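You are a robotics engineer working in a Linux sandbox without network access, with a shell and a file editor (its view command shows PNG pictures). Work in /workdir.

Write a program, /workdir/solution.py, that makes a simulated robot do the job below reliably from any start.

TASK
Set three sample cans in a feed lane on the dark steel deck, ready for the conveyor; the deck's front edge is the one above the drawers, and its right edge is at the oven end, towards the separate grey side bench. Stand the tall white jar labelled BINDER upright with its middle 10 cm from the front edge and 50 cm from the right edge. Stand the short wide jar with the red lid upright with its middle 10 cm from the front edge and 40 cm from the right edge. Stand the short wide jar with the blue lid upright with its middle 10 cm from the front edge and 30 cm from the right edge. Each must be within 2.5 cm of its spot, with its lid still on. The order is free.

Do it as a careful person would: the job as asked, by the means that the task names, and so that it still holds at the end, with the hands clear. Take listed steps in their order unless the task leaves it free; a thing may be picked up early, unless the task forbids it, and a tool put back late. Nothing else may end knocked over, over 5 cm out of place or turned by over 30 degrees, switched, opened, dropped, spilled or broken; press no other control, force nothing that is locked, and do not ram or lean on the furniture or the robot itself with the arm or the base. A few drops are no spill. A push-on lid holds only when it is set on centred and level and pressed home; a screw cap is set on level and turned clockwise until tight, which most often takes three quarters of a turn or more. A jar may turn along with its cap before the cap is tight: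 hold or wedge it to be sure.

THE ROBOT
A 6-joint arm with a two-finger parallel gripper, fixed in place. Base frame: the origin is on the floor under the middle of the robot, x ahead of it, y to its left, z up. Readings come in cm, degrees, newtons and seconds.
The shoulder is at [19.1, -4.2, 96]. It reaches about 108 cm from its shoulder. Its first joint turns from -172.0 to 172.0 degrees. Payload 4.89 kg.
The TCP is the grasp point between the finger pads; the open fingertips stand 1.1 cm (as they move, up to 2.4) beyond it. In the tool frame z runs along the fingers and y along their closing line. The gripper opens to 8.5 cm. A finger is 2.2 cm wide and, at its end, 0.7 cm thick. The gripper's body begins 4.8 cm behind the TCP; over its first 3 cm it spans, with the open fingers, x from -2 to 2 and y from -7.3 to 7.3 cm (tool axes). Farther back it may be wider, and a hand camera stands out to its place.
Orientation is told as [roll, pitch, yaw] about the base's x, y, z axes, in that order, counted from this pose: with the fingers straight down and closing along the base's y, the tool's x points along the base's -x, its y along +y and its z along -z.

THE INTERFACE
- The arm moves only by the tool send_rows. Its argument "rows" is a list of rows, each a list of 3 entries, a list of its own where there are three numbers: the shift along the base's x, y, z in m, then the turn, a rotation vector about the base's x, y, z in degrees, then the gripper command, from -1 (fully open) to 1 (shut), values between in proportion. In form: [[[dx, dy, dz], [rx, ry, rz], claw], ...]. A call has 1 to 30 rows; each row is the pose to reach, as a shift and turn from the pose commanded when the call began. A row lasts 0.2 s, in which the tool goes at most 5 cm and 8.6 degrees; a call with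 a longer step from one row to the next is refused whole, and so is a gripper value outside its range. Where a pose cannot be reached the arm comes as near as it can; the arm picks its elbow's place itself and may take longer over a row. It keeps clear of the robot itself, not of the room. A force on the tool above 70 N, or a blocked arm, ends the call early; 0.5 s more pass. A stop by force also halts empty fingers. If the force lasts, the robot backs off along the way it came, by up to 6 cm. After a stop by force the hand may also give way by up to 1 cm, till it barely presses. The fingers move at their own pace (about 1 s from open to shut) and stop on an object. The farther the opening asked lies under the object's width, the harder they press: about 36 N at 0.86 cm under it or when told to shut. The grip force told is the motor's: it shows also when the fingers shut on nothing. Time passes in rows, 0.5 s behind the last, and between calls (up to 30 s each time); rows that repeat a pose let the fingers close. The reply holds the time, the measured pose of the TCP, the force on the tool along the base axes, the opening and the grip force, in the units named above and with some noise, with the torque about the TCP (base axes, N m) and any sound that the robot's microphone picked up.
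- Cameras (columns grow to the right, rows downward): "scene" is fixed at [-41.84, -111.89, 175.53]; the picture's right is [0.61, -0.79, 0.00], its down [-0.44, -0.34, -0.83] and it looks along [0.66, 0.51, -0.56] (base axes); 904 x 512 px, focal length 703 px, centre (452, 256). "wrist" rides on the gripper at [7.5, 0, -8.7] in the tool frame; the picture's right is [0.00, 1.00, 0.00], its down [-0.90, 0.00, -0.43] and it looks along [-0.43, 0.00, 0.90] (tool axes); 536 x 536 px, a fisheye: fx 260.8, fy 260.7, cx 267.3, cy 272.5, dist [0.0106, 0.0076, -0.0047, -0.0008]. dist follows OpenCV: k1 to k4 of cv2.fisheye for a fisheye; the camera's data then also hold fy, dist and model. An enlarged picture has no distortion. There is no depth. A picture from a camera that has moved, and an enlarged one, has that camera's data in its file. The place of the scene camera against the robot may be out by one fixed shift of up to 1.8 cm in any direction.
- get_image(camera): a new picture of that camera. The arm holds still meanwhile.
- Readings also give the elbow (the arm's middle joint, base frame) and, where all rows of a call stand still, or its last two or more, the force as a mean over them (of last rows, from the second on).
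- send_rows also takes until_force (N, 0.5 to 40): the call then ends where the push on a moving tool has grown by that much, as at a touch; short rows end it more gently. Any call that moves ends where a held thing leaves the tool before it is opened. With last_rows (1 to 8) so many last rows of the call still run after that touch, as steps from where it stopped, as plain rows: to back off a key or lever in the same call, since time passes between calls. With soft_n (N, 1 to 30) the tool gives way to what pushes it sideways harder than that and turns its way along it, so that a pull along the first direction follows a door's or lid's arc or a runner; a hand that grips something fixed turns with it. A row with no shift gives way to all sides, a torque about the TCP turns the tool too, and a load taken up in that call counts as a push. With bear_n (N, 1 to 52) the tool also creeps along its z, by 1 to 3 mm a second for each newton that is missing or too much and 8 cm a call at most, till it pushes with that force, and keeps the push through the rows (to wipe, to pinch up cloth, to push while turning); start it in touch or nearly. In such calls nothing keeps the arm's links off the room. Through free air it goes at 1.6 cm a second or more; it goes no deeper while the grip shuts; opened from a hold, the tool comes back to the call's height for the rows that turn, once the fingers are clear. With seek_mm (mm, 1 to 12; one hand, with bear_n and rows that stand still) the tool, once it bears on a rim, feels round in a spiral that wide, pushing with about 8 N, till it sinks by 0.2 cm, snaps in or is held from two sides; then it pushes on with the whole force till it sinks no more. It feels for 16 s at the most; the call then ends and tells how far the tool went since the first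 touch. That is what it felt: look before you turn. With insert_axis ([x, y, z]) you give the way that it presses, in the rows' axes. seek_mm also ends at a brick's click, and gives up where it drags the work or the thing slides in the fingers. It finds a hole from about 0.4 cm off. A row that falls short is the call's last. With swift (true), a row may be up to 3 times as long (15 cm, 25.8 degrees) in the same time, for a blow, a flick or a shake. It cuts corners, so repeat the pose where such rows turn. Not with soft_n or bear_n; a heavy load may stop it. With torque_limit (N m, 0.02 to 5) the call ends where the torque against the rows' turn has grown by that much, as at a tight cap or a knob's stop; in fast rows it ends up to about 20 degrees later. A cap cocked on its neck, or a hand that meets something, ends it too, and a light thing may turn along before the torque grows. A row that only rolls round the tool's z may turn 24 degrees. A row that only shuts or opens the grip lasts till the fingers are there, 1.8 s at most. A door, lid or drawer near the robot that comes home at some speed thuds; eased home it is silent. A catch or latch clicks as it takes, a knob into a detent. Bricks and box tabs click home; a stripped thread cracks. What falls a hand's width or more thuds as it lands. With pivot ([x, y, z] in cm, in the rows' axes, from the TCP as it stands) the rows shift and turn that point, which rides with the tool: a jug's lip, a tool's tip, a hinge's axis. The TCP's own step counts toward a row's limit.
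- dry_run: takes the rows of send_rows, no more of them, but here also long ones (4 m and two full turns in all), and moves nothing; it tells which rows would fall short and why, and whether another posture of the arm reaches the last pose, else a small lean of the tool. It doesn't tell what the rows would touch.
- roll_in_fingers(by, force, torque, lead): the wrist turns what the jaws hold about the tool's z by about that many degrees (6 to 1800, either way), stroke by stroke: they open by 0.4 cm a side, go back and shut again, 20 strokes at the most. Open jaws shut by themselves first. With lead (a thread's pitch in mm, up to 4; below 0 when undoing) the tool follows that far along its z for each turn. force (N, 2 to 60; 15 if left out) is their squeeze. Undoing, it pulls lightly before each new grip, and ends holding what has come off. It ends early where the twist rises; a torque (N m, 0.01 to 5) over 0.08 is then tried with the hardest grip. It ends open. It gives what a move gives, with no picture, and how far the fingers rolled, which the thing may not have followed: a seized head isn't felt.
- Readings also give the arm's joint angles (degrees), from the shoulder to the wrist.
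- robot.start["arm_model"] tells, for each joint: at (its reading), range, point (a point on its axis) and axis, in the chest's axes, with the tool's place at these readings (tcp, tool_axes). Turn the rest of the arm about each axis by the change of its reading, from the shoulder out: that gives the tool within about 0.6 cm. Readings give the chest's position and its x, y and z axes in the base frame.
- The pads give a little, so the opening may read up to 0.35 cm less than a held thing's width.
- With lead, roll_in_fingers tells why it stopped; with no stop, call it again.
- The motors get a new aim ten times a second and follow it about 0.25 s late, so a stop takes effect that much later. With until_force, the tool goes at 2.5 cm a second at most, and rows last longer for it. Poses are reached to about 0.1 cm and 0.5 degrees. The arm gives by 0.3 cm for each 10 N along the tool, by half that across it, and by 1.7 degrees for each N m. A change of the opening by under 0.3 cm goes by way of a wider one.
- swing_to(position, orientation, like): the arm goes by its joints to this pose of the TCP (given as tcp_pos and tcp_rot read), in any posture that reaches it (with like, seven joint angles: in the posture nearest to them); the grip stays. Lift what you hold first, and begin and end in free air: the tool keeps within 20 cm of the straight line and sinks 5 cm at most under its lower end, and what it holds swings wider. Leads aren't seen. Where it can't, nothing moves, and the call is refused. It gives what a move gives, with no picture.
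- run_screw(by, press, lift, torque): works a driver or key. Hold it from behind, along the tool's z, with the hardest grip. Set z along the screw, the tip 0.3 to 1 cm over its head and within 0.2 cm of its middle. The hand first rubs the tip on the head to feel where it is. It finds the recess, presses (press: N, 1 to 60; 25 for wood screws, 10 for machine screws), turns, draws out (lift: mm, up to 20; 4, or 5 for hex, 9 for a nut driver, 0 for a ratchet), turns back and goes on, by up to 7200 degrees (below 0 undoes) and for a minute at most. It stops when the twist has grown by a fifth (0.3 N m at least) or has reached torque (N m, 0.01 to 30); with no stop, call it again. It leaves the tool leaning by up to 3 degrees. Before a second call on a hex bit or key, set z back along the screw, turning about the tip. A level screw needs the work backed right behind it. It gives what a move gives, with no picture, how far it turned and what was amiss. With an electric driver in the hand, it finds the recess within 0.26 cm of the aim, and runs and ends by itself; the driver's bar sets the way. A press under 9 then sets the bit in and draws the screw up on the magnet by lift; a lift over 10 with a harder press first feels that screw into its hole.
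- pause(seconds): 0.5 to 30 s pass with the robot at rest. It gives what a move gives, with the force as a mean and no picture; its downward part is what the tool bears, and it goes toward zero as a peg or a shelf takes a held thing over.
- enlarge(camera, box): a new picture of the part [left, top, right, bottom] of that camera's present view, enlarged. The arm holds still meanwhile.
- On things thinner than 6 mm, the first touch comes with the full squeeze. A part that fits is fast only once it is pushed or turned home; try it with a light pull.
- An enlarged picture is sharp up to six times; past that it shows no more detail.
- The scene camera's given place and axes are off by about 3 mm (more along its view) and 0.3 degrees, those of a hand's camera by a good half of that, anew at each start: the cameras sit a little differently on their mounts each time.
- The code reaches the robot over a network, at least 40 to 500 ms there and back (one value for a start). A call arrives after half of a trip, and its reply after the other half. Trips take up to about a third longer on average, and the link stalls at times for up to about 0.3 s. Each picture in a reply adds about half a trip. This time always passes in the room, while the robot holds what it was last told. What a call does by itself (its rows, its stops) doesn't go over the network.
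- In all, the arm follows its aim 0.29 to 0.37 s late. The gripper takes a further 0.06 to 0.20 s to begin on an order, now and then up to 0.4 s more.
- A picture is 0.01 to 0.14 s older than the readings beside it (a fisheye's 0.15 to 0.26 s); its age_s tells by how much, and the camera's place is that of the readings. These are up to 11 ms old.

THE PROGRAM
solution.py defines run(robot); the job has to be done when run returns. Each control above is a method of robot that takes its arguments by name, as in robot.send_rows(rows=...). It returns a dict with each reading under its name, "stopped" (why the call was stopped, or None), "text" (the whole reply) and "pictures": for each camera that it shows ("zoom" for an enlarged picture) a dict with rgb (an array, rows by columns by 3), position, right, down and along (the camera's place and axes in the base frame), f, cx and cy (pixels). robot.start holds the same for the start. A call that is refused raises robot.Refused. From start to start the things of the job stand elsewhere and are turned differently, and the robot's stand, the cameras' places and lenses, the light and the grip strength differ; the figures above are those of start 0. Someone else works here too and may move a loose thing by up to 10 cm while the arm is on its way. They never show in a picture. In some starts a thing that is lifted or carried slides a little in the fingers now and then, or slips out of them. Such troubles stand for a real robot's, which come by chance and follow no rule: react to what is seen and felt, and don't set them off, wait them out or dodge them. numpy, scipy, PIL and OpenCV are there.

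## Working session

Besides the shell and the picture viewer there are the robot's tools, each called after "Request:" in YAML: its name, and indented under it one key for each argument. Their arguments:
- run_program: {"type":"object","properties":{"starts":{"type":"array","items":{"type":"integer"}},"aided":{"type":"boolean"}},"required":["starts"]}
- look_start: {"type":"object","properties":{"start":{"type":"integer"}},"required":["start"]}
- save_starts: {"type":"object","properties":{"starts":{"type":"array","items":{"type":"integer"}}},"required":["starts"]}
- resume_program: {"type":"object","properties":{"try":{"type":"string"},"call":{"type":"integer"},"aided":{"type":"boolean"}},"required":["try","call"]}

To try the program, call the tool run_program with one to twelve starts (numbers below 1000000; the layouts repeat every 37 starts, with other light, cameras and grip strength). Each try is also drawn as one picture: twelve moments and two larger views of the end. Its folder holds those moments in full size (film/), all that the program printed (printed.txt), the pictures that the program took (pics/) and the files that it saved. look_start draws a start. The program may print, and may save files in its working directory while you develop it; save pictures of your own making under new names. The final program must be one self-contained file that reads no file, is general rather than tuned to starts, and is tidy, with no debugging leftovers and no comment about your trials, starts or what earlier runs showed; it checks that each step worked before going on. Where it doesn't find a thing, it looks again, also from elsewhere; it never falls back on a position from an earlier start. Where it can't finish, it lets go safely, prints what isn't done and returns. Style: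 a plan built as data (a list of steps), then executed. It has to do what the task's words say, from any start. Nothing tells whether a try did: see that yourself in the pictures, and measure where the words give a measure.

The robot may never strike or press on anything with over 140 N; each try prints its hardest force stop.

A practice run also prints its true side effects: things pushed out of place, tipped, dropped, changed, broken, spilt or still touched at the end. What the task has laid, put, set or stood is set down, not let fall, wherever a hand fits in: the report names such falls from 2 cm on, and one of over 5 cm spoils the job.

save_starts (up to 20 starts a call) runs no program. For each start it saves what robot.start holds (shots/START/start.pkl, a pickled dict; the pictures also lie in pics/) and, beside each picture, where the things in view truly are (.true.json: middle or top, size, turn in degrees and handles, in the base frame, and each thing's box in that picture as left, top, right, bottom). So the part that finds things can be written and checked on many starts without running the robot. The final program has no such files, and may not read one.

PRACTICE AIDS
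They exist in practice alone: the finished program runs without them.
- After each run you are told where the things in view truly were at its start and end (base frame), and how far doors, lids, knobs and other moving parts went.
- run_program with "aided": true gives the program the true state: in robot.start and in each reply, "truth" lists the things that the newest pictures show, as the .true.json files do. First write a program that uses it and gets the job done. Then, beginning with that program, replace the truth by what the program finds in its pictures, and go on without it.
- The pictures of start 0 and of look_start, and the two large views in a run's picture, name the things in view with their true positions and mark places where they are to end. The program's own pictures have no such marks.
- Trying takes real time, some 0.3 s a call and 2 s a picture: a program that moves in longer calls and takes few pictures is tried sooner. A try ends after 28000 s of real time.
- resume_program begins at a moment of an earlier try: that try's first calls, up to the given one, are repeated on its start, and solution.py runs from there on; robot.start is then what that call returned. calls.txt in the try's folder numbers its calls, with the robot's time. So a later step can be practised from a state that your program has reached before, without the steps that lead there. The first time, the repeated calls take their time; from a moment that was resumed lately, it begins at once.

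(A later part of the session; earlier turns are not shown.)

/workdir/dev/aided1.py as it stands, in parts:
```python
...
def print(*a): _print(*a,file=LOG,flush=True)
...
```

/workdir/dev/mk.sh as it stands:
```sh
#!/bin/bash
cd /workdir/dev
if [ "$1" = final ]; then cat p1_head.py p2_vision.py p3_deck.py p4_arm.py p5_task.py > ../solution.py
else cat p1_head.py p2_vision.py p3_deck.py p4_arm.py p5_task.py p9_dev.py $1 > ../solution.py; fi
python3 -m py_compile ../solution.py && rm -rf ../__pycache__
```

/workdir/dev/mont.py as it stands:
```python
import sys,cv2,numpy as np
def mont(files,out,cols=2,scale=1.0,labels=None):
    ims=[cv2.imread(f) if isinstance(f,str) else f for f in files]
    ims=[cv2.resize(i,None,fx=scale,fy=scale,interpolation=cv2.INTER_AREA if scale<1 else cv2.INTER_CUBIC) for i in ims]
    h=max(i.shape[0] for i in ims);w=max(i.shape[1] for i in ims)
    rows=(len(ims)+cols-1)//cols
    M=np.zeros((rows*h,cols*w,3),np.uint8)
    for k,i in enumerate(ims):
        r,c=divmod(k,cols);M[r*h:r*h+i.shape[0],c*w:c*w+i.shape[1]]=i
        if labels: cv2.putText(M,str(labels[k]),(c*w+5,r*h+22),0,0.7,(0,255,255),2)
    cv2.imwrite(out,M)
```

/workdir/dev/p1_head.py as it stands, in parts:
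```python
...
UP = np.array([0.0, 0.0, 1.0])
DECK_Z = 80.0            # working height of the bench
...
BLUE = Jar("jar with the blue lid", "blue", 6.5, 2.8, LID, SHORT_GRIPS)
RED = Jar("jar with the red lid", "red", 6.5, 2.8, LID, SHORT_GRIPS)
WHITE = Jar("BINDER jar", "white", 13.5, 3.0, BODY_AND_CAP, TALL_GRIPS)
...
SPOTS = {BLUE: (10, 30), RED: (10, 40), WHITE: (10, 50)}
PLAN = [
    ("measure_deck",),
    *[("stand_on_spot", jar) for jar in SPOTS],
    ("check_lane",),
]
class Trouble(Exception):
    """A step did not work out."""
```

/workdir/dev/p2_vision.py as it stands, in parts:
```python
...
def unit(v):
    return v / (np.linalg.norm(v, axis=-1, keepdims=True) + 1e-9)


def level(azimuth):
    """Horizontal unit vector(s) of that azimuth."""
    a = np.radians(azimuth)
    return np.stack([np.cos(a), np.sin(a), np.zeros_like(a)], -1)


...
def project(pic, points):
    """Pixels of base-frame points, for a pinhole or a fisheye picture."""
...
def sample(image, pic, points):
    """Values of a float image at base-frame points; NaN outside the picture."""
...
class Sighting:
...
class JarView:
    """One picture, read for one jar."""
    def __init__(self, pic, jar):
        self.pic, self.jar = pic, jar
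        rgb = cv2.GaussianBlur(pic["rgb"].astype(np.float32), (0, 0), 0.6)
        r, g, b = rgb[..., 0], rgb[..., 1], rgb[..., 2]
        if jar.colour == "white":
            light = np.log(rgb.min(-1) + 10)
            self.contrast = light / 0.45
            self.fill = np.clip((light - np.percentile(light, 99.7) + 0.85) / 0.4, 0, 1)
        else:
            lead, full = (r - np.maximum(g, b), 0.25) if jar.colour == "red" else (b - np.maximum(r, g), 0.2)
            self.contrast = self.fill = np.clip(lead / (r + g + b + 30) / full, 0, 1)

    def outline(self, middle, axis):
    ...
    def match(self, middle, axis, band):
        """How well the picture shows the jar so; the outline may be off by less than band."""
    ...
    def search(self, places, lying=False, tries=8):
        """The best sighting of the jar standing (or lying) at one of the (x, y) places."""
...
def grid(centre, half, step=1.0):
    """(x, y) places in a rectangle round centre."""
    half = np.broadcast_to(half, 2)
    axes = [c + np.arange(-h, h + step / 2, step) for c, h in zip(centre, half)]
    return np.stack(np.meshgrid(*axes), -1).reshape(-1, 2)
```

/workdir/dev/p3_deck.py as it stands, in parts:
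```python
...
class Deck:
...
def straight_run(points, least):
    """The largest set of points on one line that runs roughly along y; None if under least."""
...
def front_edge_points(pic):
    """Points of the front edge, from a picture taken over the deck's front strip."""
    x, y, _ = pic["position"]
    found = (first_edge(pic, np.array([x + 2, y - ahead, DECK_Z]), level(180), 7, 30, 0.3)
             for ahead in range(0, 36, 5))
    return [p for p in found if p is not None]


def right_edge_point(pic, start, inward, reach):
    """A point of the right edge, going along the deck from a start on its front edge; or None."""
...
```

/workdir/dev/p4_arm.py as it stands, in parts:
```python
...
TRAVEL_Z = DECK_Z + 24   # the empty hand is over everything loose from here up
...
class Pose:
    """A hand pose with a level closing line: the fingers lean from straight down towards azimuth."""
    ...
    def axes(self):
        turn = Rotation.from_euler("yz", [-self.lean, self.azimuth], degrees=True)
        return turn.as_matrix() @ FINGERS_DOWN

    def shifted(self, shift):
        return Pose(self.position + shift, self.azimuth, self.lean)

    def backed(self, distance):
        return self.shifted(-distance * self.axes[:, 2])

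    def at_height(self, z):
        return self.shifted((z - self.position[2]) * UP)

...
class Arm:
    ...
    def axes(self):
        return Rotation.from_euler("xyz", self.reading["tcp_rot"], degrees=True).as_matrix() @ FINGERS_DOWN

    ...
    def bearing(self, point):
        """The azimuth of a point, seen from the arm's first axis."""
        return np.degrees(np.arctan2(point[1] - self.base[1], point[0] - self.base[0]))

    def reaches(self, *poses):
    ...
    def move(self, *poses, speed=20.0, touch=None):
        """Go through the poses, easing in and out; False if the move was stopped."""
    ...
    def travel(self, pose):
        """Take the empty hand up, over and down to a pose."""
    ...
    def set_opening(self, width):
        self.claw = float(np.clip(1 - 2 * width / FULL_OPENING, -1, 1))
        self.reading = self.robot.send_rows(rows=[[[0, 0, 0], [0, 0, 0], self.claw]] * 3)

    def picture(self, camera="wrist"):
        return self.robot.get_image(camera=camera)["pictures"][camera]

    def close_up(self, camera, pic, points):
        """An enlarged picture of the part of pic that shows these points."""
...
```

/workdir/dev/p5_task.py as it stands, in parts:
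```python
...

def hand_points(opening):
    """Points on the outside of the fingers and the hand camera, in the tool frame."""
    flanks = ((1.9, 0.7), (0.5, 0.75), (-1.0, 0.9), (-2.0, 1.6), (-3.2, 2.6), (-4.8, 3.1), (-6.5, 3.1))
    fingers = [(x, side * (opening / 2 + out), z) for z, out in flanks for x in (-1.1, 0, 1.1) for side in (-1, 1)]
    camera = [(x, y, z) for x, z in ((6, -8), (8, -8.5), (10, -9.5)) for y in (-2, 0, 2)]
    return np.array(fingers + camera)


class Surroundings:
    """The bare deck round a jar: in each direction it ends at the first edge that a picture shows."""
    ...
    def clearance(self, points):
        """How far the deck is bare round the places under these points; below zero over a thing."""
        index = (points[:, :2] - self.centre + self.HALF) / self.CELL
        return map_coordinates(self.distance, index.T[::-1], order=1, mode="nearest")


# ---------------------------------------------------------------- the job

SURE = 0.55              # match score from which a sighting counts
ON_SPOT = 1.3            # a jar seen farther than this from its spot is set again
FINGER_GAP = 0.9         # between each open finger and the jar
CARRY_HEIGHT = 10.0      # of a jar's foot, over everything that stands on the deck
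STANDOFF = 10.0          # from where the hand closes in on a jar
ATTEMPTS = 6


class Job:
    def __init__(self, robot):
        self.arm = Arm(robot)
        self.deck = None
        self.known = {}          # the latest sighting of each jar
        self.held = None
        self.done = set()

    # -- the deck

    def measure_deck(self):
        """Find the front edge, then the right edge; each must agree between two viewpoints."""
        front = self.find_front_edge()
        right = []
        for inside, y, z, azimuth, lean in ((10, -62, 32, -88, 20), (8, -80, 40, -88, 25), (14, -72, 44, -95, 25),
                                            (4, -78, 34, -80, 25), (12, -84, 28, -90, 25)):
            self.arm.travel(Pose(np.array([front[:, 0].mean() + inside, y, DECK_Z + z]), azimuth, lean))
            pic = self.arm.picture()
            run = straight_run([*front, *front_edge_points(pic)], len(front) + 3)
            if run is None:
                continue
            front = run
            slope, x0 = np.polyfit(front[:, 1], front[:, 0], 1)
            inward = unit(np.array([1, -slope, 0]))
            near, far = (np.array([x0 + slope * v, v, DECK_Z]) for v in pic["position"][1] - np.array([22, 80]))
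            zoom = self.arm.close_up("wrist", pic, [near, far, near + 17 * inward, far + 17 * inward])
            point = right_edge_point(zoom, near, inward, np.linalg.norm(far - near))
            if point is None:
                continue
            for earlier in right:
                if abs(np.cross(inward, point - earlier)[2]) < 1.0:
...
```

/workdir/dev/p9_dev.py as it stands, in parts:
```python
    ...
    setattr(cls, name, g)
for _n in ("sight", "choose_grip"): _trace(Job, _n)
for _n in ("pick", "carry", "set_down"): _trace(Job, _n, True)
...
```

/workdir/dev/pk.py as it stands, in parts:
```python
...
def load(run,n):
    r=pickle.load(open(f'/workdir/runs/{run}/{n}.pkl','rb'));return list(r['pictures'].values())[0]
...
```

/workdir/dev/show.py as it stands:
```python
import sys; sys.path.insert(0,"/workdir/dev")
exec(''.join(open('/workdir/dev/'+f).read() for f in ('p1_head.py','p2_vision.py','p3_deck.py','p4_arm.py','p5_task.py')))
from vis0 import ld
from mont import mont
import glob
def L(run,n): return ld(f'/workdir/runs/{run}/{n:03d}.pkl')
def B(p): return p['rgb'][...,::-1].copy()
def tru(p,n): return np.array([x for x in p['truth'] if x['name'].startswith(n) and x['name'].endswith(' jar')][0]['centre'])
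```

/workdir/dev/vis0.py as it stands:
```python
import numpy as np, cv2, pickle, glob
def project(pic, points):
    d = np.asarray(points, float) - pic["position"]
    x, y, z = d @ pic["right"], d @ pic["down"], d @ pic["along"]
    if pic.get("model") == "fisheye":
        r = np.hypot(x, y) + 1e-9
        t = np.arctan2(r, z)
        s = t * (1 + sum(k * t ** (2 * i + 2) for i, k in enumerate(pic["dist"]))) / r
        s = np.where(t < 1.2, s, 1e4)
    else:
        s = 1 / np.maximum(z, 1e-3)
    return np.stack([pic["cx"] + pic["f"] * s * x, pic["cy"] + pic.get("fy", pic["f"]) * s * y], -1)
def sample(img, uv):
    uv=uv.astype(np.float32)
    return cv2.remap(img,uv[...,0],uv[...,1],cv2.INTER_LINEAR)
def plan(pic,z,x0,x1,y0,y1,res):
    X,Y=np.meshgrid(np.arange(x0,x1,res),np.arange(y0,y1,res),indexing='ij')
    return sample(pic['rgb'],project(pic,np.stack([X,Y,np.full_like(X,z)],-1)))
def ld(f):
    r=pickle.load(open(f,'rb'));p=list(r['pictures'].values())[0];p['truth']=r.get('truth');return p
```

View /workdir/dev/m0.png

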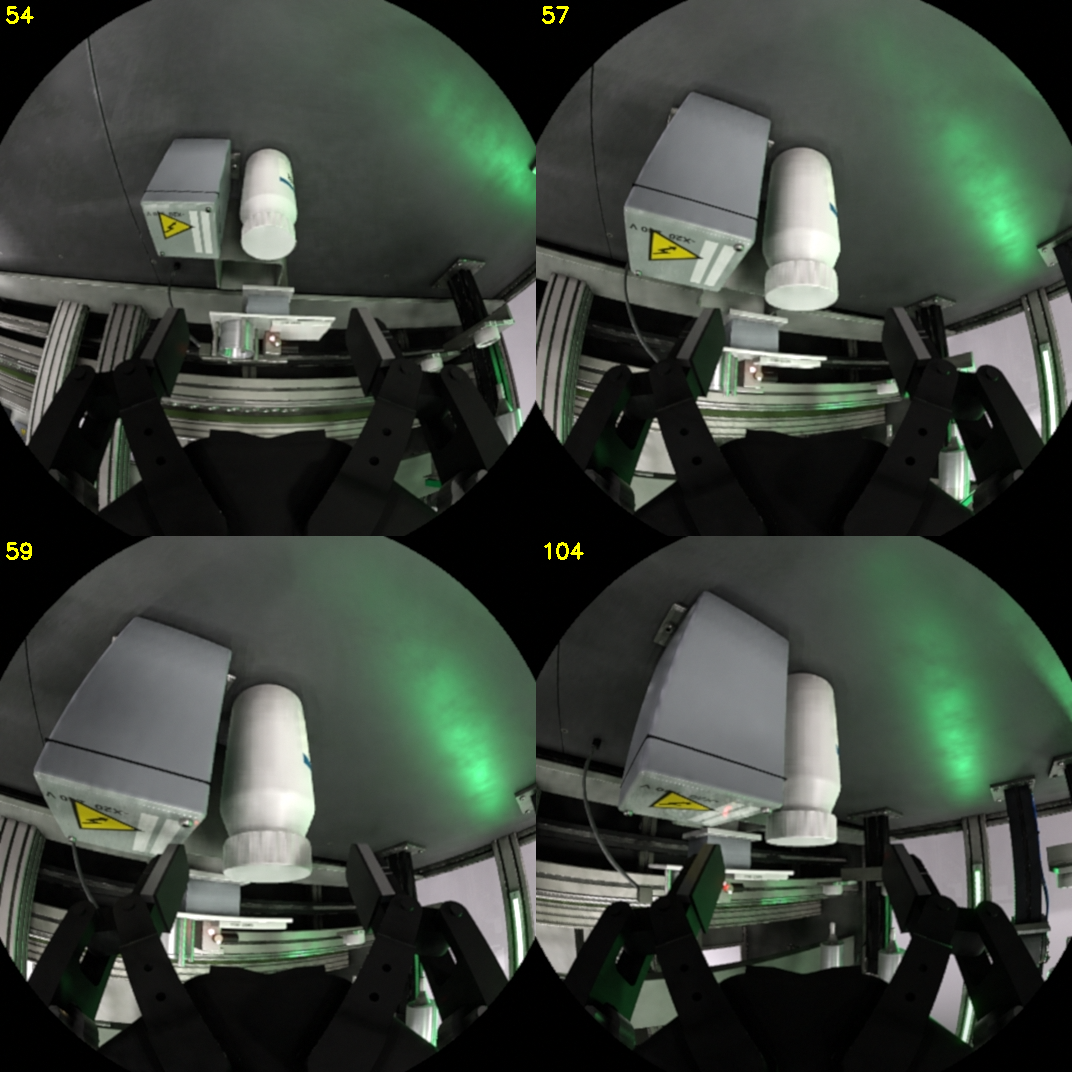

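```bash
cd /workdir/dev; python3 - <<'E'
s=open('p5_task.py').read()
head=s[:s.index('# ---------------------------------------------------------------- the job')]
job='''# ---------------------------------------------------------------- the job

SURE = 0.55              # match score from which a sighting counts
ON_SPOT = 1.3            # a jar seen farther than this from its spot is set again
CARRY_HEIGHT = 10.0      # of a jar's foot, over the loose things on the deck
STANDOFF = 10.0          # from where the hand closes in on a jar
ATTEMPTS = 6


@dataclass
class Hold:
    grip: Grip
    pose: Pose


class Job:
    def __init__(self, robot):
        self.arm = Arm(robot)
        self.deck = None
        self.known = {}          # the latest sighting of each jar
        self.done = set()

    # -- the deck

    def measure_deck(self):
        """Find the front edge, then the right edge; each must agree between two viewpoints."""
        front = self.find_front_edge()
        right = []
        for inside, y, z, azimuth, lean in ((10, -62, 32, -88, 20), (8, -80, 40, -88, 25), (14, -72, 44, -95, 25),
                                            (4, -78, 34, -80, 25), (12, -84, 28, -90, 25)):
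            self.arm.travel(Pose(np.array([front[:, 0].mean() + inside, y, DECK_Z + z]), azimuth, lean))
            pic = self.arm.picture()
            run = straight_run([*front, *front_edge_points(pic)], len(front) + 3)
            if run is None:
                continue
            front = run
            slope, x0 = np.polyfit(front[:, 1], front[:, 0], 1)
            inward = unit(np.array([1, -slope, 0]))
            near, far = (np.array([x0 + slope * v, v, DECK_Z]) for v in pic["position"][1] - np.array([22, 80]))
            zoom = self.arm.close_up("wrist", pic, [near, far, near + 17 * inward, far + 17 * inward])
            point = right_edge_point(zoom, near, inward, np.linalg.norm(far - near))
            if point is None:
                continue
            for earlier in right:
                if abs(np.cross(inward, point - earlier)[2]) < 1.0:
                    point = (2 * point + earlier) / 3
                    self.deck = Deck(point - ((point - near) @ inward) * inward, inward)
                    return
            right.append(point)
        raise Trouble("the deck's right edge was not found")

    def find_front_edge(self):
        for x, y in ((42, -30), (48, -22), (36, -42)):
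            self.arm.travel(Pose(np.array([x, y, DECK_Z + 32]), -45, 0))
            run = straight_run(front_edge_points(self.arm.picture()), 5)
            if run is not None:
                return run
        raise Trouble("the deck's front edge was not found")

    def spot(self, jar):
        return self.deck.point(*SPOTS[jar])

    # -- looking for jars

    def viewpoint(self, from_front, from_right, height, turn, lean):
        position = self.deck.point(from_front, from_right, height)
        return Pose(position, self.arm.bearing(position) + turn, lean)

    def lane_view(self, turn=55):
        return self.viewpoint(4, 53, 25, turn, 12)

    def viewpoints(self, jar):
        """Poses that between them show the deck, the likeliest for this jar first."""
        front = [self.viewpoint(21, 82, 28, -5, 8), self.lane_view(), self.viewpoint(22, 62, 30, -10, 10)]
        back = [self.viewpoint(56, 122, 33, 0, 36), self.viewpoint(56, 102, 33, 0, 36),
                self.viewpoint(56, 136, 33, 5, 36), self.viewpoint(36, 112, 34, 0, 5)]
        return back + front if jar is WHITE else front + back

    def sight(self, jar, pic, places):
        """The jar as the picture shows it at one of the places; None if it is not there."""
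        view = JarView(pic, jar)
        seen = view.search(places)
        if seen.score < 0.7:
            seen = max(seen, view.search(places, lying=True), key=lambda s: s.score)
        return seen if seen.score >= SURE else None

    def look_closely(self, jar, seen):
        """Look at the jar from nearby and above; gives the new sighting and the picture."""
        azimuth = self.arm.bearing(seen.middle)
        for lean, back in ((0, -4), (10, 0), (20, 4), (30, 8), (40, 12), (45, 16), (50, 20)):
            pose = Pose(seen.middle - back * level(azimuth), azimuth, lean).at_height(TRAVEL_Z + 2)
            if self.arm.reaches(pose):
                break
        self.arm.travel(pose)
        pic = self.arm.picture()
        return self.sight(jar, pic, grid(seen.middle[:2], 14)), pic

    def hints(self, jar):
        """Rough sightings of the jar: the latest one, then new ones from one viewpoint after another."""
        if jar in self.known:
            yield self.known.pop(jar)
        places = self.deck.places((2, 112), (4, 165))
        for pose in self.viewpoints(jar):
            self.arm.travel(pose)
            yield self.sight(jar, self.arm.picture(), places)
        yield self.sight(jar, self.arm.picture("scene"), places)

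    def find(self, jar):
        """Where the jar is now, and what stands round it."""
        for hint in self.hints(jar):
            if hint is not None:
                seen, pic = self.look_closely(jar, hint)
                if seen is not None:
                    self.known[jar] = seen
                    return seen, Surroundings(pic, jar, seen)
        raise Trouble(f"the {jar.name} was not found")

    # -- choosing how to hold a jar

    def crowding(self, jar, points):
        """How deep these points come into the room of the other jars."""
        depth = 0.0
        for other, seen in self.known.items():
            if other is not jar:
                along = (points - seen.middle) @ seen.axis
                aside = np.linalg.norm(np.cross(points - seen.middle, seen.axis), axis=1)
                gap = np.maximum(np.abs(along) - other.height / 2, aside - other.radius)
                depth = max(depth, 1.0 - gap.min())
        return depth

    def holds(self, jar, foot, grip, leans):
        """Reachable holds on a jar that stands on foot, each with a cost for its awkwardness."""
        for rank, lean in enumerate(leans):
            for turn in range(-90, 91, 5):
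                pose = Pose(foot + grip.height * UP, self.arm.bearing(foot) + turn, lean)
                if self.arm.reaches(pose, pose.shifted(3.5 * UP)):
                    crowding = self.crowding(jar, swept_points(pose, grip.opening))
                    yield grip.cost + (turn / 45) ** 2 + 0.5 * rank + 20 * crowding, Hold(grip, pose)

    def choose_hold(self, jar, seen, room, blocked):
        """The hold that keeps the hand clearest of what stands round the jar."""
        options = []
        for grip in jar.grips:
            for cost, hold in self.holds(jar, seen.middle - jar.height / 2 * UP, grip, grip.leans):
                points = swept_points(hold.pose, grip.opening)
                lowness = np.clip((DECK_Z + jar.height + 0.5 - points[:, 2]) / 2, 0, 1)
                cost += 10 * np.max(lowness * np.clip(0.6 - room.clearance(points), 0, 2))
                cost += 8 * sum(tried.grip is grip and abs(hold.pose.azimuth - tried.pose.azimuth) < 12
                                for tried in blocked)
                options.append((cost, hold))
        if not options:
            raise Trouble(f"the {jar.name} is out of reach")
        return min(options, key=lambda option: option[0])[1]

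    # -- picking and placing

    def holding(self, grip):
        return abs(self.arm.opening - grip.width + 0.2) < 1.0

    def close_in(self, jar, hold, blocked):
        """Bring the open fingers round the jar, looking again on the way; False if that fails."""
        self.arm.travel(hold.pose.backed(STANDOFF))
        self.arm.set_opening(hold.grip.opening)
        for stages in ((6.0,), (5.5, 0.0)):
            seen = self.sight(jar, self.arm.picture(), grid(hold.pose.position[:2], 4))
            if seen is None or not seen.upright:
                blocked.append(hold)
                return False
            self.known[jar] = seen
            shift = (seen.middle - hold.pose.position) * [1, 1, 0]
            if np.linalg.norm(shift) > 1.5:
                return False
            hold.pose = hold.pose.shifted(shift)
            if not self.arm.move(*map(hold.pose.backed, stages), speed=2.5, touch=6):
                blocked.append(hold)
                return False
        return True

    def withdraw(self):
        """Back the open hand off along its fingers."""
        here = self.arm.pose
        if here.position[2] < TRAVEL_Z - 4:
            self.arm.move(here.backed(STANDOFF), speed=10)

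    def pick(self, jar, hold, blocked):
        """Take the jar; False if the hand stays empty, and then it is clear."""
        if self.close_in(jar, hold, blocked):
            self.arm.set_opening(0)
            if self.holding(hold.grip):
                return True
            self.arm.set_opening(hold.grip.opening)
        self.withdraw()
        return False

    def carry(self, jar, hold, room, target):
        """Carry the jar from hold to just over target; False if it was lost on the way."""
        top = hold.pose.position[2] + CARRY_HEIGHT
        lifted = hold.pose.shifted(3 * UP)
        way = [lifted.at_height(top)]
        if (lifted.position - self.deck.corner) @ self.deck.inward > 45:
            way = [lifted.shifted(room.way_out(self.arm.bearing(lifted.position) + 180, jar.radius)).at_height(top),
                   self.viewpoint(28, 88, top - DECK_Z, 0, lifted.lean)]
        way += [target.at_height(top), target.shifted(3.5 * UP)]
        return (self.arm.move(lifted, speed=6) and self.holding(hold.grip)
                and self.arm.move(*way, speed=15) and self.holding(hold.grip))

    def set_down(self, jar, hold, target):
        """Lower the jar until the deck bears it, then let go; False if it never touched."""
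        touched = not self.arm.move(target.shifted(-1.5 * UP), speed=1.5, touch=4)
        self.let_go(hold.grip)
        return touched

    def let_go(self, grip):
        self.arm.set_opening(grip.width + 2.2)
        self.withdraw()

    def is_on_spot(self, jar, seen):
        return (seen is not None and seen.upright
                and np.linalg.norm((seen.middle - self.spot(jar))[:2]) < ON_SPOT)

    def inspect_lane(self, jars):
        """Look at the lane and note which of these jars stand on their spots."""
        self.done -= set(jars)
        for turn in (55, 30, 80):
            self.arm.travel(self.lane_view(turn))
            pic = self.arm.picture()
            for jar in jars:
                seen = self.sight(jar, pic, grid(self.spot(jar)[:2], 14))
                if seen is not None:
                    self.known[jar] = seen
                    jars = [other for other in jars if other is not jar]
                    if self.is_on_spot(jar, seen):
                        self.done.add(jar)
            if not jars:
                return

    def stand_on_spot(self, jar):
        """Bring the jar to its spot; gives whether it had to be touched for that."""
        blocked = []
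        for attempt in range(ATTEMPTS):
            seen, room = self.find(jar)
            if self.is_on_spot(jar, seen):
                self.done.add(jar)
                return attempt > 0
            if not seen.upright:
                raise Trouble(f"the {jar.name} lies on its side")
            hold = self.choose_hold(jar, seen, room, blocked)
            if not self.pick(jar, hold, blocked):
                continue
            options = self.holds(jar, self.spot(jar), hold.grip, [hold.pose.lean])
            target = min(options, key=lambda option: option[0])[1].pose
            if not self.carry(jar, hold, room, target):
                self.known[jar] = Sighting(self.arm.position * [1, 1, 0] + DECK_Z * UP, UP, 0)
                self.let_go(hold.grip)
                continue
            self.set_down(jar, hold, target)
            self.known[jar] = Sighting(self.spot(jar) + jar.height / 2 * UP, UP, 0)
            self.inspect_lane([jar])
            if jar in self.done:
                return True
        raise Trouble(f"the {jar.name} could not be stood on its spot")

    def check_lane(self):
        """See that all jars still stand on their spots, and put right any that do not."""
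        for _ in range(3):
            self.inspect_lane(list(SPOTS))
            if not any([self.stand_on_spot(jar) for jar in SPOTS if jar not in self.done]):
                return
        raise Trouble("the jars do not stay on their spots")


def run(robot):
    job = Job(robot)
    for step, *arguments in PLAN:
        try:
            getattr(job, step)(*arguments)
        except (Trouble, robot.Refused) as trouble:
            print(f"{step}: {trouble}")
            if job.deck is None:
                break
    for jar in SPOTS:
        print(f"The {jar.name} {'stands' if jar in job.done else 'does NOT stand'} on its spot.")
'''
head=head.replace('''def hand_points(opening):
    """Points on the outside of the fingers and the hand camera, in the tool frame."""''','''def swept_points(pose, opening):
    """Points on the outside of the fingers and the hand camera, over the last of their way to pose."""''')
head=head.replace('''    return np.array(fingers + camera)
''','''    points = np.vstack([np.array(fingers + camera) - back * UP for back in (0, 2.5, 5)])
    return pose.position + points @ pose.axes.T
''')
head=head.replace('''order=1, mode="nearest")
''','''order=1, mode="nearest")

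    def way_out(self, azimuth, radius):
        """A level shift, roughly towards azimuth, that takes the jar clear of its neighbours."""
        def merit(turn):
            track = self.centre + np.outer([2, 4, 6, 8], level(azimuth + turn)[:2])
            return np.minimum(self.clearance(track), radius + 2.5).mean() - abs(turn) / 100

        return 8 * level(azimuth + max(range(-50, 51, 10), key=merit))
''')
open('p5_task.py','w').write(head+job)
d=open('p9_dev.py').read()
d=d.replace('("sight", "choose_grip")','("sight", "choose_hold")')
open('p9_dev.py','w').write(d)
E
./mk.sh
cat > /tmp/a.py <<'E'
exec(open('/workdir/dev/show.py').read())
import pickle,types,time
np.set_printoptions(precision=2,suppress=True)
class R: pass
rob=R(); rob.start=pickle.load(open('/workdir/shots/0/start.pkl','rb'))
ims=[]
for run,n,jar in (('009_start55',54,WHITE),('009_start61',54,WHITE),('009_start46',54,WHITE),('009_start48',54,WHITE),('009_start55',12,BLUE),('009_start55',30,RED),('009_start61',12,BLUE),('009_start61',30,RED)):
    # find picture before choose_grip
    lines=open(f'/workdir/runs/{run}/log.txt').read().split('\n')
    k=[i for i,l in enumerate(lines) if 'choose_grip '+jar.colour in l][0]
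    n=int(lines[k-2].split()[0])
    p=L(run,n); J=Job(rob)
    t=tru(p,{'white':'bind','blue':'lime','red':'iron'}[jar.colour])
    seen=J.sight(jar,p,grid(t[:2],5)); room=Surroundings(p,jar,seen)
    t0=time.time(); h=J.choose_hold(jar,seen,room,[])
    print(run,n,jar.colour,h.grip.height,'turn',round(h.pose.azimuth-J.arm.bearing(seen.middle)),'az',round(h.pose.azimuth),h.pose.lean,room.way_out(J.arm.bearing(seen.middle)+180,3),round(time.time()-t0,2))
    size=161; cells=grid(room.centre,16,0.2).reshape(size,size,2)
    im=np.nan_to_num(sample(p['rgb'].astype(np.float32),p,np.dstack([cells,np.full((size,size),80.)])))[...,::-1].copy()
    im[room.distance<0]=im[room.distance<0]*0.6+np.array([0,0,100])
    im=cv2.resize(im.astype(np.uint8),None,fx=2.5,fy=2.5)
    for q in swept_points(h.pose,h.grip.opening):
        if q[2]<80+jar.height+0.5: cv2.circle(im,tuple(((q[:2]-room.centre+16)/0.2*2.5).astype(int).tolist()),1,(0,255,0),-1)
    cv2.circle(im,(201,201),int(jar.radius*12.5),(255,255,0),1)
    ims.append(im)
mont(ims,'/workdir/dev/m0.png',cols=4)
E
python3 /tmp/a.py
```

```text
009_start55 54 white 13.0 turn 0 az 6 42 [-7.3   3.28  0.  ] 0.19
009_start61 75 white 9.8 turn 30 az 24 42 [-7.96  0.79  0.  ] 0.24
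009_start46 54 white 9.8 turn 25 az 20 58 [-7.97  0.65  0.  ] 0.11
009_start48 54 white 9.8 turn 50 az 60 42 [-4.06 -6.89  0.  ] 0.46
009_start55 12 blue 4.4 turn 0 az -38 20 [-7.61  2.46  0.  ] 0.24Traceback (most recent call last):
  File "/tmp/a.py", line 14, in <module>
    seen=J.sight(jar,p,grid(t[:2],5)); room=Surroundings(p,jar,seen)
                                            ~~~~~~~~~~~~^^^^^^^^^^^^
  File "<string>", line 469, in __init__
AttributeError: 'NoneType' object has no attribute 'middle'
```

View /workdir/dev/m0.png

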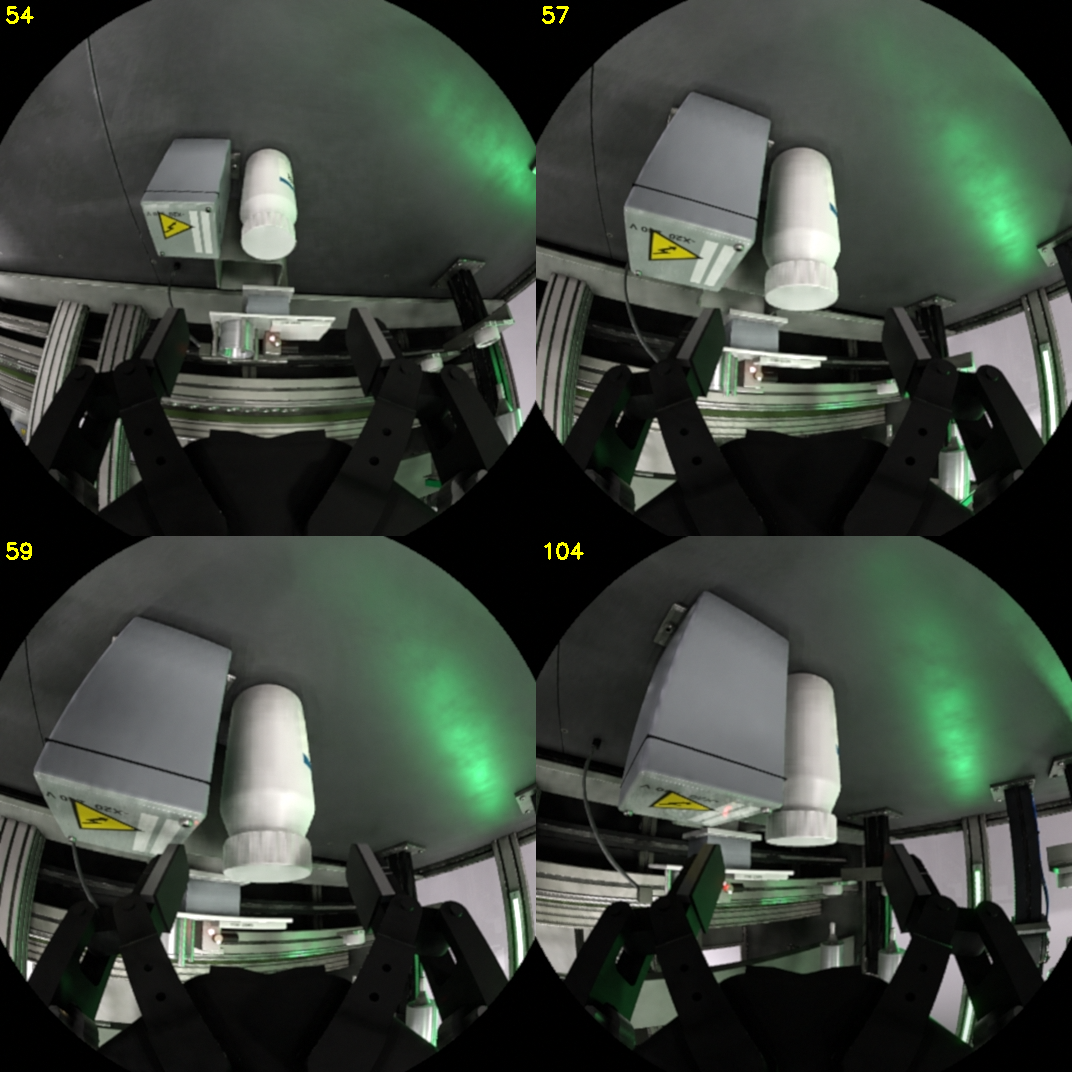

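```bash
cd /workdir/dev; grep -n -B3 "choose_grip red" ../runs/009_start55/log.txt | cut -c1-200; cat > /tmp/a.py <<'E'
exec(open('/workdir/dev/show.py').read())
np.set_printoptions(precision=2,suppress=True)
ims=[]
for n in (28,30,33,35):
    p=L('009_start55',n); t=tru(p,'iron'); v=JarView(p,RED); print(n,t,v.search(grid(t[:2],5)), v.match(np.array([t[0],t[1],83.25]),UP,0.3))
    ims+= [B(p), cv2.cvtColor((v.fill*255).astype(np.uint8),cv2.COLOR_GRAY2BGR)]
mont(ims,'/workdir/dev/m1.png',cols=4,scale=0.75)
E
python3 /tmp/a.py
```

```text
40-29 send_rows 6 t 63.6 [54.84, -28.88, 105.96] [-0.3, 0.4, -30.5] F [0.5, -0.5, 0.0] w 7.8 0.1  
41-30 get_image {'camera': 'wrist'} [('bind', [108.9, 10.5, 86.6], 0), ('iron', [51.5, -27.0, 83.1], 0), ('lime', [30.9, -82.5, 83.1], 0)]
42-    sight red -> Sighting(middle=array([ 51.37, -26.85,  83.25]), axis=array([0., 0., 1.]), score=0.6825316667556762)
43:    choose_grip red -> Pose(position=array([ 51.37, -26.85,  84.4 ]), azimuth=np.float64(39.36925302515485), lean=20)
28 [ 51.5 -27.   83.1] Sighting(middle=array([ 51.5 , -26.75,  83.25]), axis=array([0., 0., 1.]), score=0.6258721590042114) 0.46895369589328767
30 [ 51.5 -27.   83.1] Sighting(middle=array([ 51.35, -26.85,  83.25]), axis=array([0., 0., 1.]), score=0.5405270174145699) 0.4328819364309311
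33 [ 51.5 -27.   83.1] Sighting(middle=array([ 51.65, -27.05,  83.25]), axis=array([0., 0., 1.]), score=0.5444434672594071) 0.5497768342494964
35 [ 51.5 -27.   83.1] Sighting(middle=array([ 51.6 , -27.  ,  83.25]), axis=array([0., 0., 1.]), score=0.5840876519680023) 0.6178620755672455
```

View /workdir/dev/m1.png

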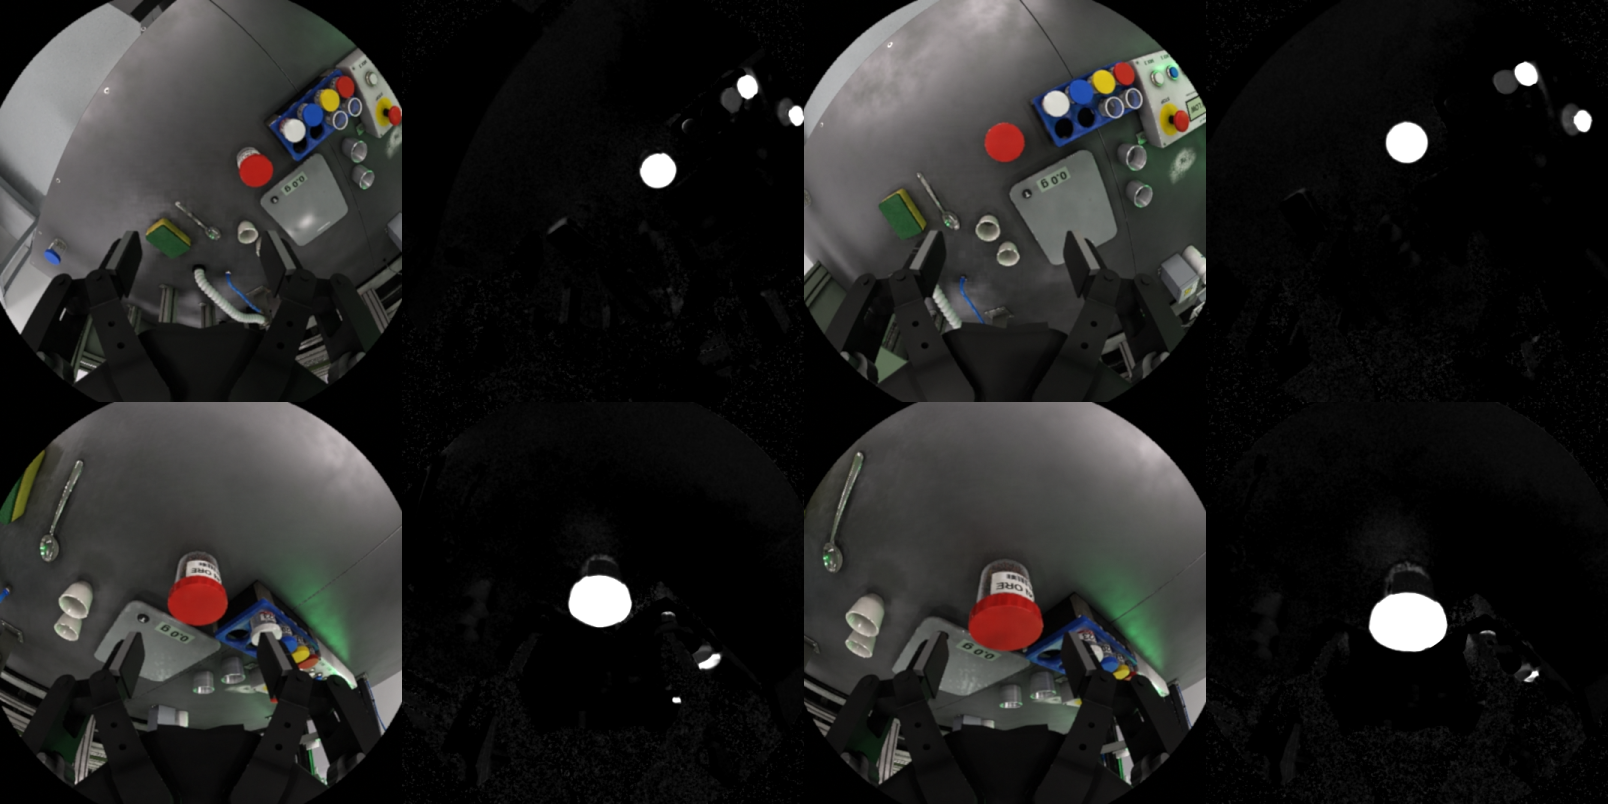

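```bash
cd /workdir/dev; cat t_jar.py | head -40; nproc; cat > /tmp/a.py <<'E'
exec(open('/workdir/dev/show.py').read())
np.set_printoptions(precision=2,suppress=True)
import collections
files=sorted(glob.glob('/workdir/runs/009_*/*.pkl'))
def mk(p,jar,mode):
    v=JarView(p,jar)
    rgb = cv2.GaussianBlur(p["rgb"].astype(np.float32), (0, 0), 0.6)
    r, g, b = rgb[..., 0], rgb[..., 1], rgb[..., 2]
    lead, full = (r - np.maximum(g, b), 0.25) if jar.colour == "red" else (b - np.maximum(r, g), 0.2)
    ratio=np.clip(lead / (r + g + b + 30) / full, 0, None)
    if mode==1: v.contrast=ratio
    if mode==2:
        peak=cv2.dilate(cv2.GaussianBlur(ratio,(0,0),1.5),np.ones((9,9),np.uint8))
        v.contrast=ratio/np.maximum(0.85*peak,0.7)
    return v
res=collections.defaultdict(list)
for f in files:
    p=ld(f)
    if p.get('model')!='fisheye': continue
    for jar,nm in ((RED,'iron'),(BLUE,'lime')):
        try: t=tru(p,nm)
        except: continue
        d=t+[0,0,3]-p['position']; dist=np.linalg.norm(d)
        uv=project(p,t+[0,0,3])
        if dist>55 or not(60<uv[0]<480 and 40<uv[1]<290) or abs(t[2]-83.1)>0.3: continue
        for m in (0,1,2):
            s=mk(p,jar,m).search(grid(t[:2],3))
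            res[jar.colour,m].append((s.score,np.linalg.norm((s.middle-t)[:2]),f[-18:]))
for k,v in res.items():
    a=np.array([x[:2] for x in v]); print(k,len(v),'score',np.percentile(a[:,0],[0,5,25,50]),'err',np.percentile(a[:,1],[50,90,100]),[x[2] for x in sorted(v)[:3]])
E
python3 /tmp/a.py
```

```text
import sys,glob,time,pickle
exec(open('p1_head.py').read()+open('p2_vision.py').read())
from vis0 import ld
J={'blue':(BLUE,'limestone jar'),'red':(RED,'iron ore jar'),'white':(WHITE,'binder jar')}
import collections
res=collections.defaultdict(list)
for f in sorted(glob.glob('../runs/008_start*/*.pkl')):
    tag=f.split('/')[-1][3:-4]
    if tag=='home': cs=['blue','red']
    elif tag.split('_')[-1] in('far','near','at','set'): cs=[tag.split('_')[0]]
    else: continue
    p=ld(f)
    for c in cs:
        t=[x for x in p['truth'] if x['name']==J[c][1]][0]
        t0=time.time()
        pl=grid((70,-25),(50,70)) if tag.endswith(('far','home')) else grid(np.array(t['centre'][:2])+[.4,.3],12)
        s=JarView(p,J[c][0]).search(pl)
        e=s.middle[:2]-t['centre'][:2]
        res[c,tag].append('%.2f(%.1f,%.1f)'%(s.score,*e));dt=time.time()-t0
        res[c,tag+' t']=['%.1f'%dt]
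for k,v in res.items():
    if not k[1].endswith(' t'): print(k,' '.join(v),res[k[0],k[1]+' t'])
2
('red', 0) 102 score [0.54 0.61 0.69 0.74] err [0.24 0.33 0.38] ['09_start55/030.pkl', '09_start55/033.pkl', '09_start46/033.pkl']
('red', 1) 102 score [0.66 0.73 0.78 0.86] err [0.2  0.33 0.36] ['09_start61/134.pkl', '09_start61/118.pkl', '09_start61/102.pkl']
('red', 2) 102 score [0.59 0.75 0.78 0.81] err [0.2  0.33 0.36] ['09_start61/134.pkl', '09_start61/118.pkl', '09_start61/102.pkl']
('blue', 0) 72 score [0.63 0.74 0.79 0.83] err [0.16 0.33 0.47] ['09_start46/012.pkl', '09_start55/012.pkl', '09_start61/004.pkl']
('blue', 1) 72 score [0.69 0.84 0.87 0.88] err [0.16 0.33 0.45] ['09_start61/004.pkl', '09_start46/077.pkl', '09_start46/050.pkl']
('blue', 2) 72 score [0.66 0.8  0.84 0.85] err [0.16 0.33 0.45] ['09_start61/004.pkl', '09_start46/012.pkl', '09_start55/012.pkl']
```

```bash
cd /workdir/dev; python3 - <<'E'
s=open('p2_vision.py').read()
s=s.replace('''            self.contrast = self.fill = np.clip(lead / (r + g + b + 30) / full, 0, 1)
''','''            self.contrast = np.maximum(lead / (r + g + b + 30) / full, 0)
            self.fill = np.minimum(self.contrast, 1)
''')
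open('p2_vision.py','w').write(s)
E
cat > t_hold.py <<'E'
exec(open('/workdir/dev/show.py').read())
import pickle,types,time
np.set_printoptions(precision=2,suppress=True)
class R: pass
rob=R(); rob.start=pickle.load(open('/workdir/shots/0/start.pkl','rb'))
ims=[]
for a in sys.argv[1:]:
    run,c=a.split(':'); jar={'w':WHITE,'b':BLUE,'r':RED}[c[0]]
    lines=open(f'/workdir/runs/{run}/log.txt').read().split('\n')
    k=[i for i,l in enumerate(lines) if 'choose_' in l and jar.colour in l][int(c[1:] or 0)]
    n=int(lines[k-2].split()[0])
    p=L(run,n); J=Job(rob)
    t=tru(p,{'white':'bind','blue':'lime','red':'iron'}[jar.colour])
    seen=J.sight(jar,p,grid(t[:2],5)); room=Surroundings(p,jar,seen)
    t0=time.time(); h=J.choose_hold(jar,seen,room,[])
    print(run,n,jar.colour,h.grip.height,'turn',round(h.pose.azimuth-J.arm.bearing(seen.middle)),'az',round(h.pose.azimuth),h.pose.lean,room.way_out(J.arm.bearing(seen.middle)+180,3),round(time.time()-t0,2))
    size=161; cells=grid(room.centre,16,0.2).reshape(size,size,2)
    im=np.nan_to_num(sample(p['rgb'].astype(np.float32),p,np.dstack([cells,np.full((size,size),80.)])))[...,::-1].copy()
    im[room.distance<0]=im[room.distance<0]*0.6+np.array([0,0,100])
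    im=cv2.resize(im.astype(np.uint8),None,fx=2.5,fy=2.5)
    for q in swept_points(h.pose,h.grip.opening):
        if q[2]<80+jar.height+0.5: cv2.circle(im,tuple(((q[:2]-room.centre+16)/0.2*2.5).astype(int).tolist()),1,(0,255,0),-1)
    cv2.circle(im,(201,201),int(jar.radius*12.5),(255,255,0),1)
    ims.append(im)
mont(ims,'/workdir/dev/m0.png',cols=4)
E
python3 t_hold.py 009_start{55,61,46,48}:w 009_start{55,61}:{b,r}
```

```text
009_start55 54 white 13.0 turn 0 az 6 42 [-7.3   3.28  0.  ] 0.13
009_start61 75 white 9.8 turn 30 az 24 42 [-7.96  0.79  0.  ] 0.26
009_start46 54 white 9.8 turn 25 az 20 58 [-7.97  0.65  0.  ] 0.06
009_start48 54 white 9.8 turn 50 az 60 42 [-4.06 -6.89  0.  ] 0.32
009_start55 12 blue 4.4 turn 0 az -38 20 [-7.61  2.47  0.  ] 0.21
009_start55 30 red 4.4 turn 0 az -31 20 [-7.86  1.46  0.  ] 0.12
009_start61 12 blue 4.4 turn 0 az -46 20 [-7.69  2.21  0.  ] 0.34
009_start61 30 red 4.4 turn 0 az -40 20 [-8.    0.02  0.  ] 0.3
```

View /workdir/dev/m0.png

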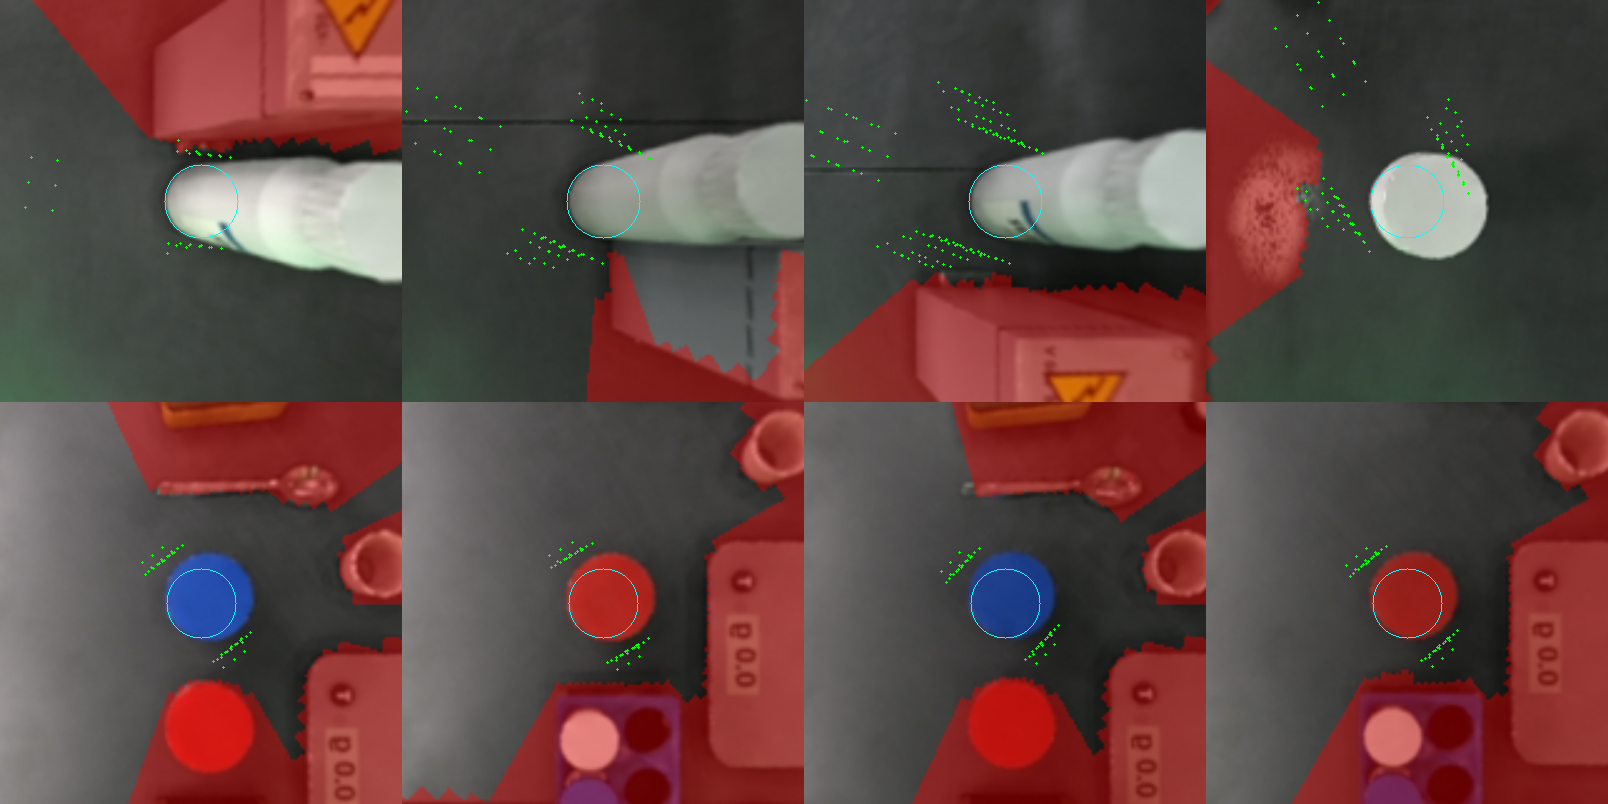

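```bash
cd /workdir/dev; ./mk.sh
```

```text
(no output)
```

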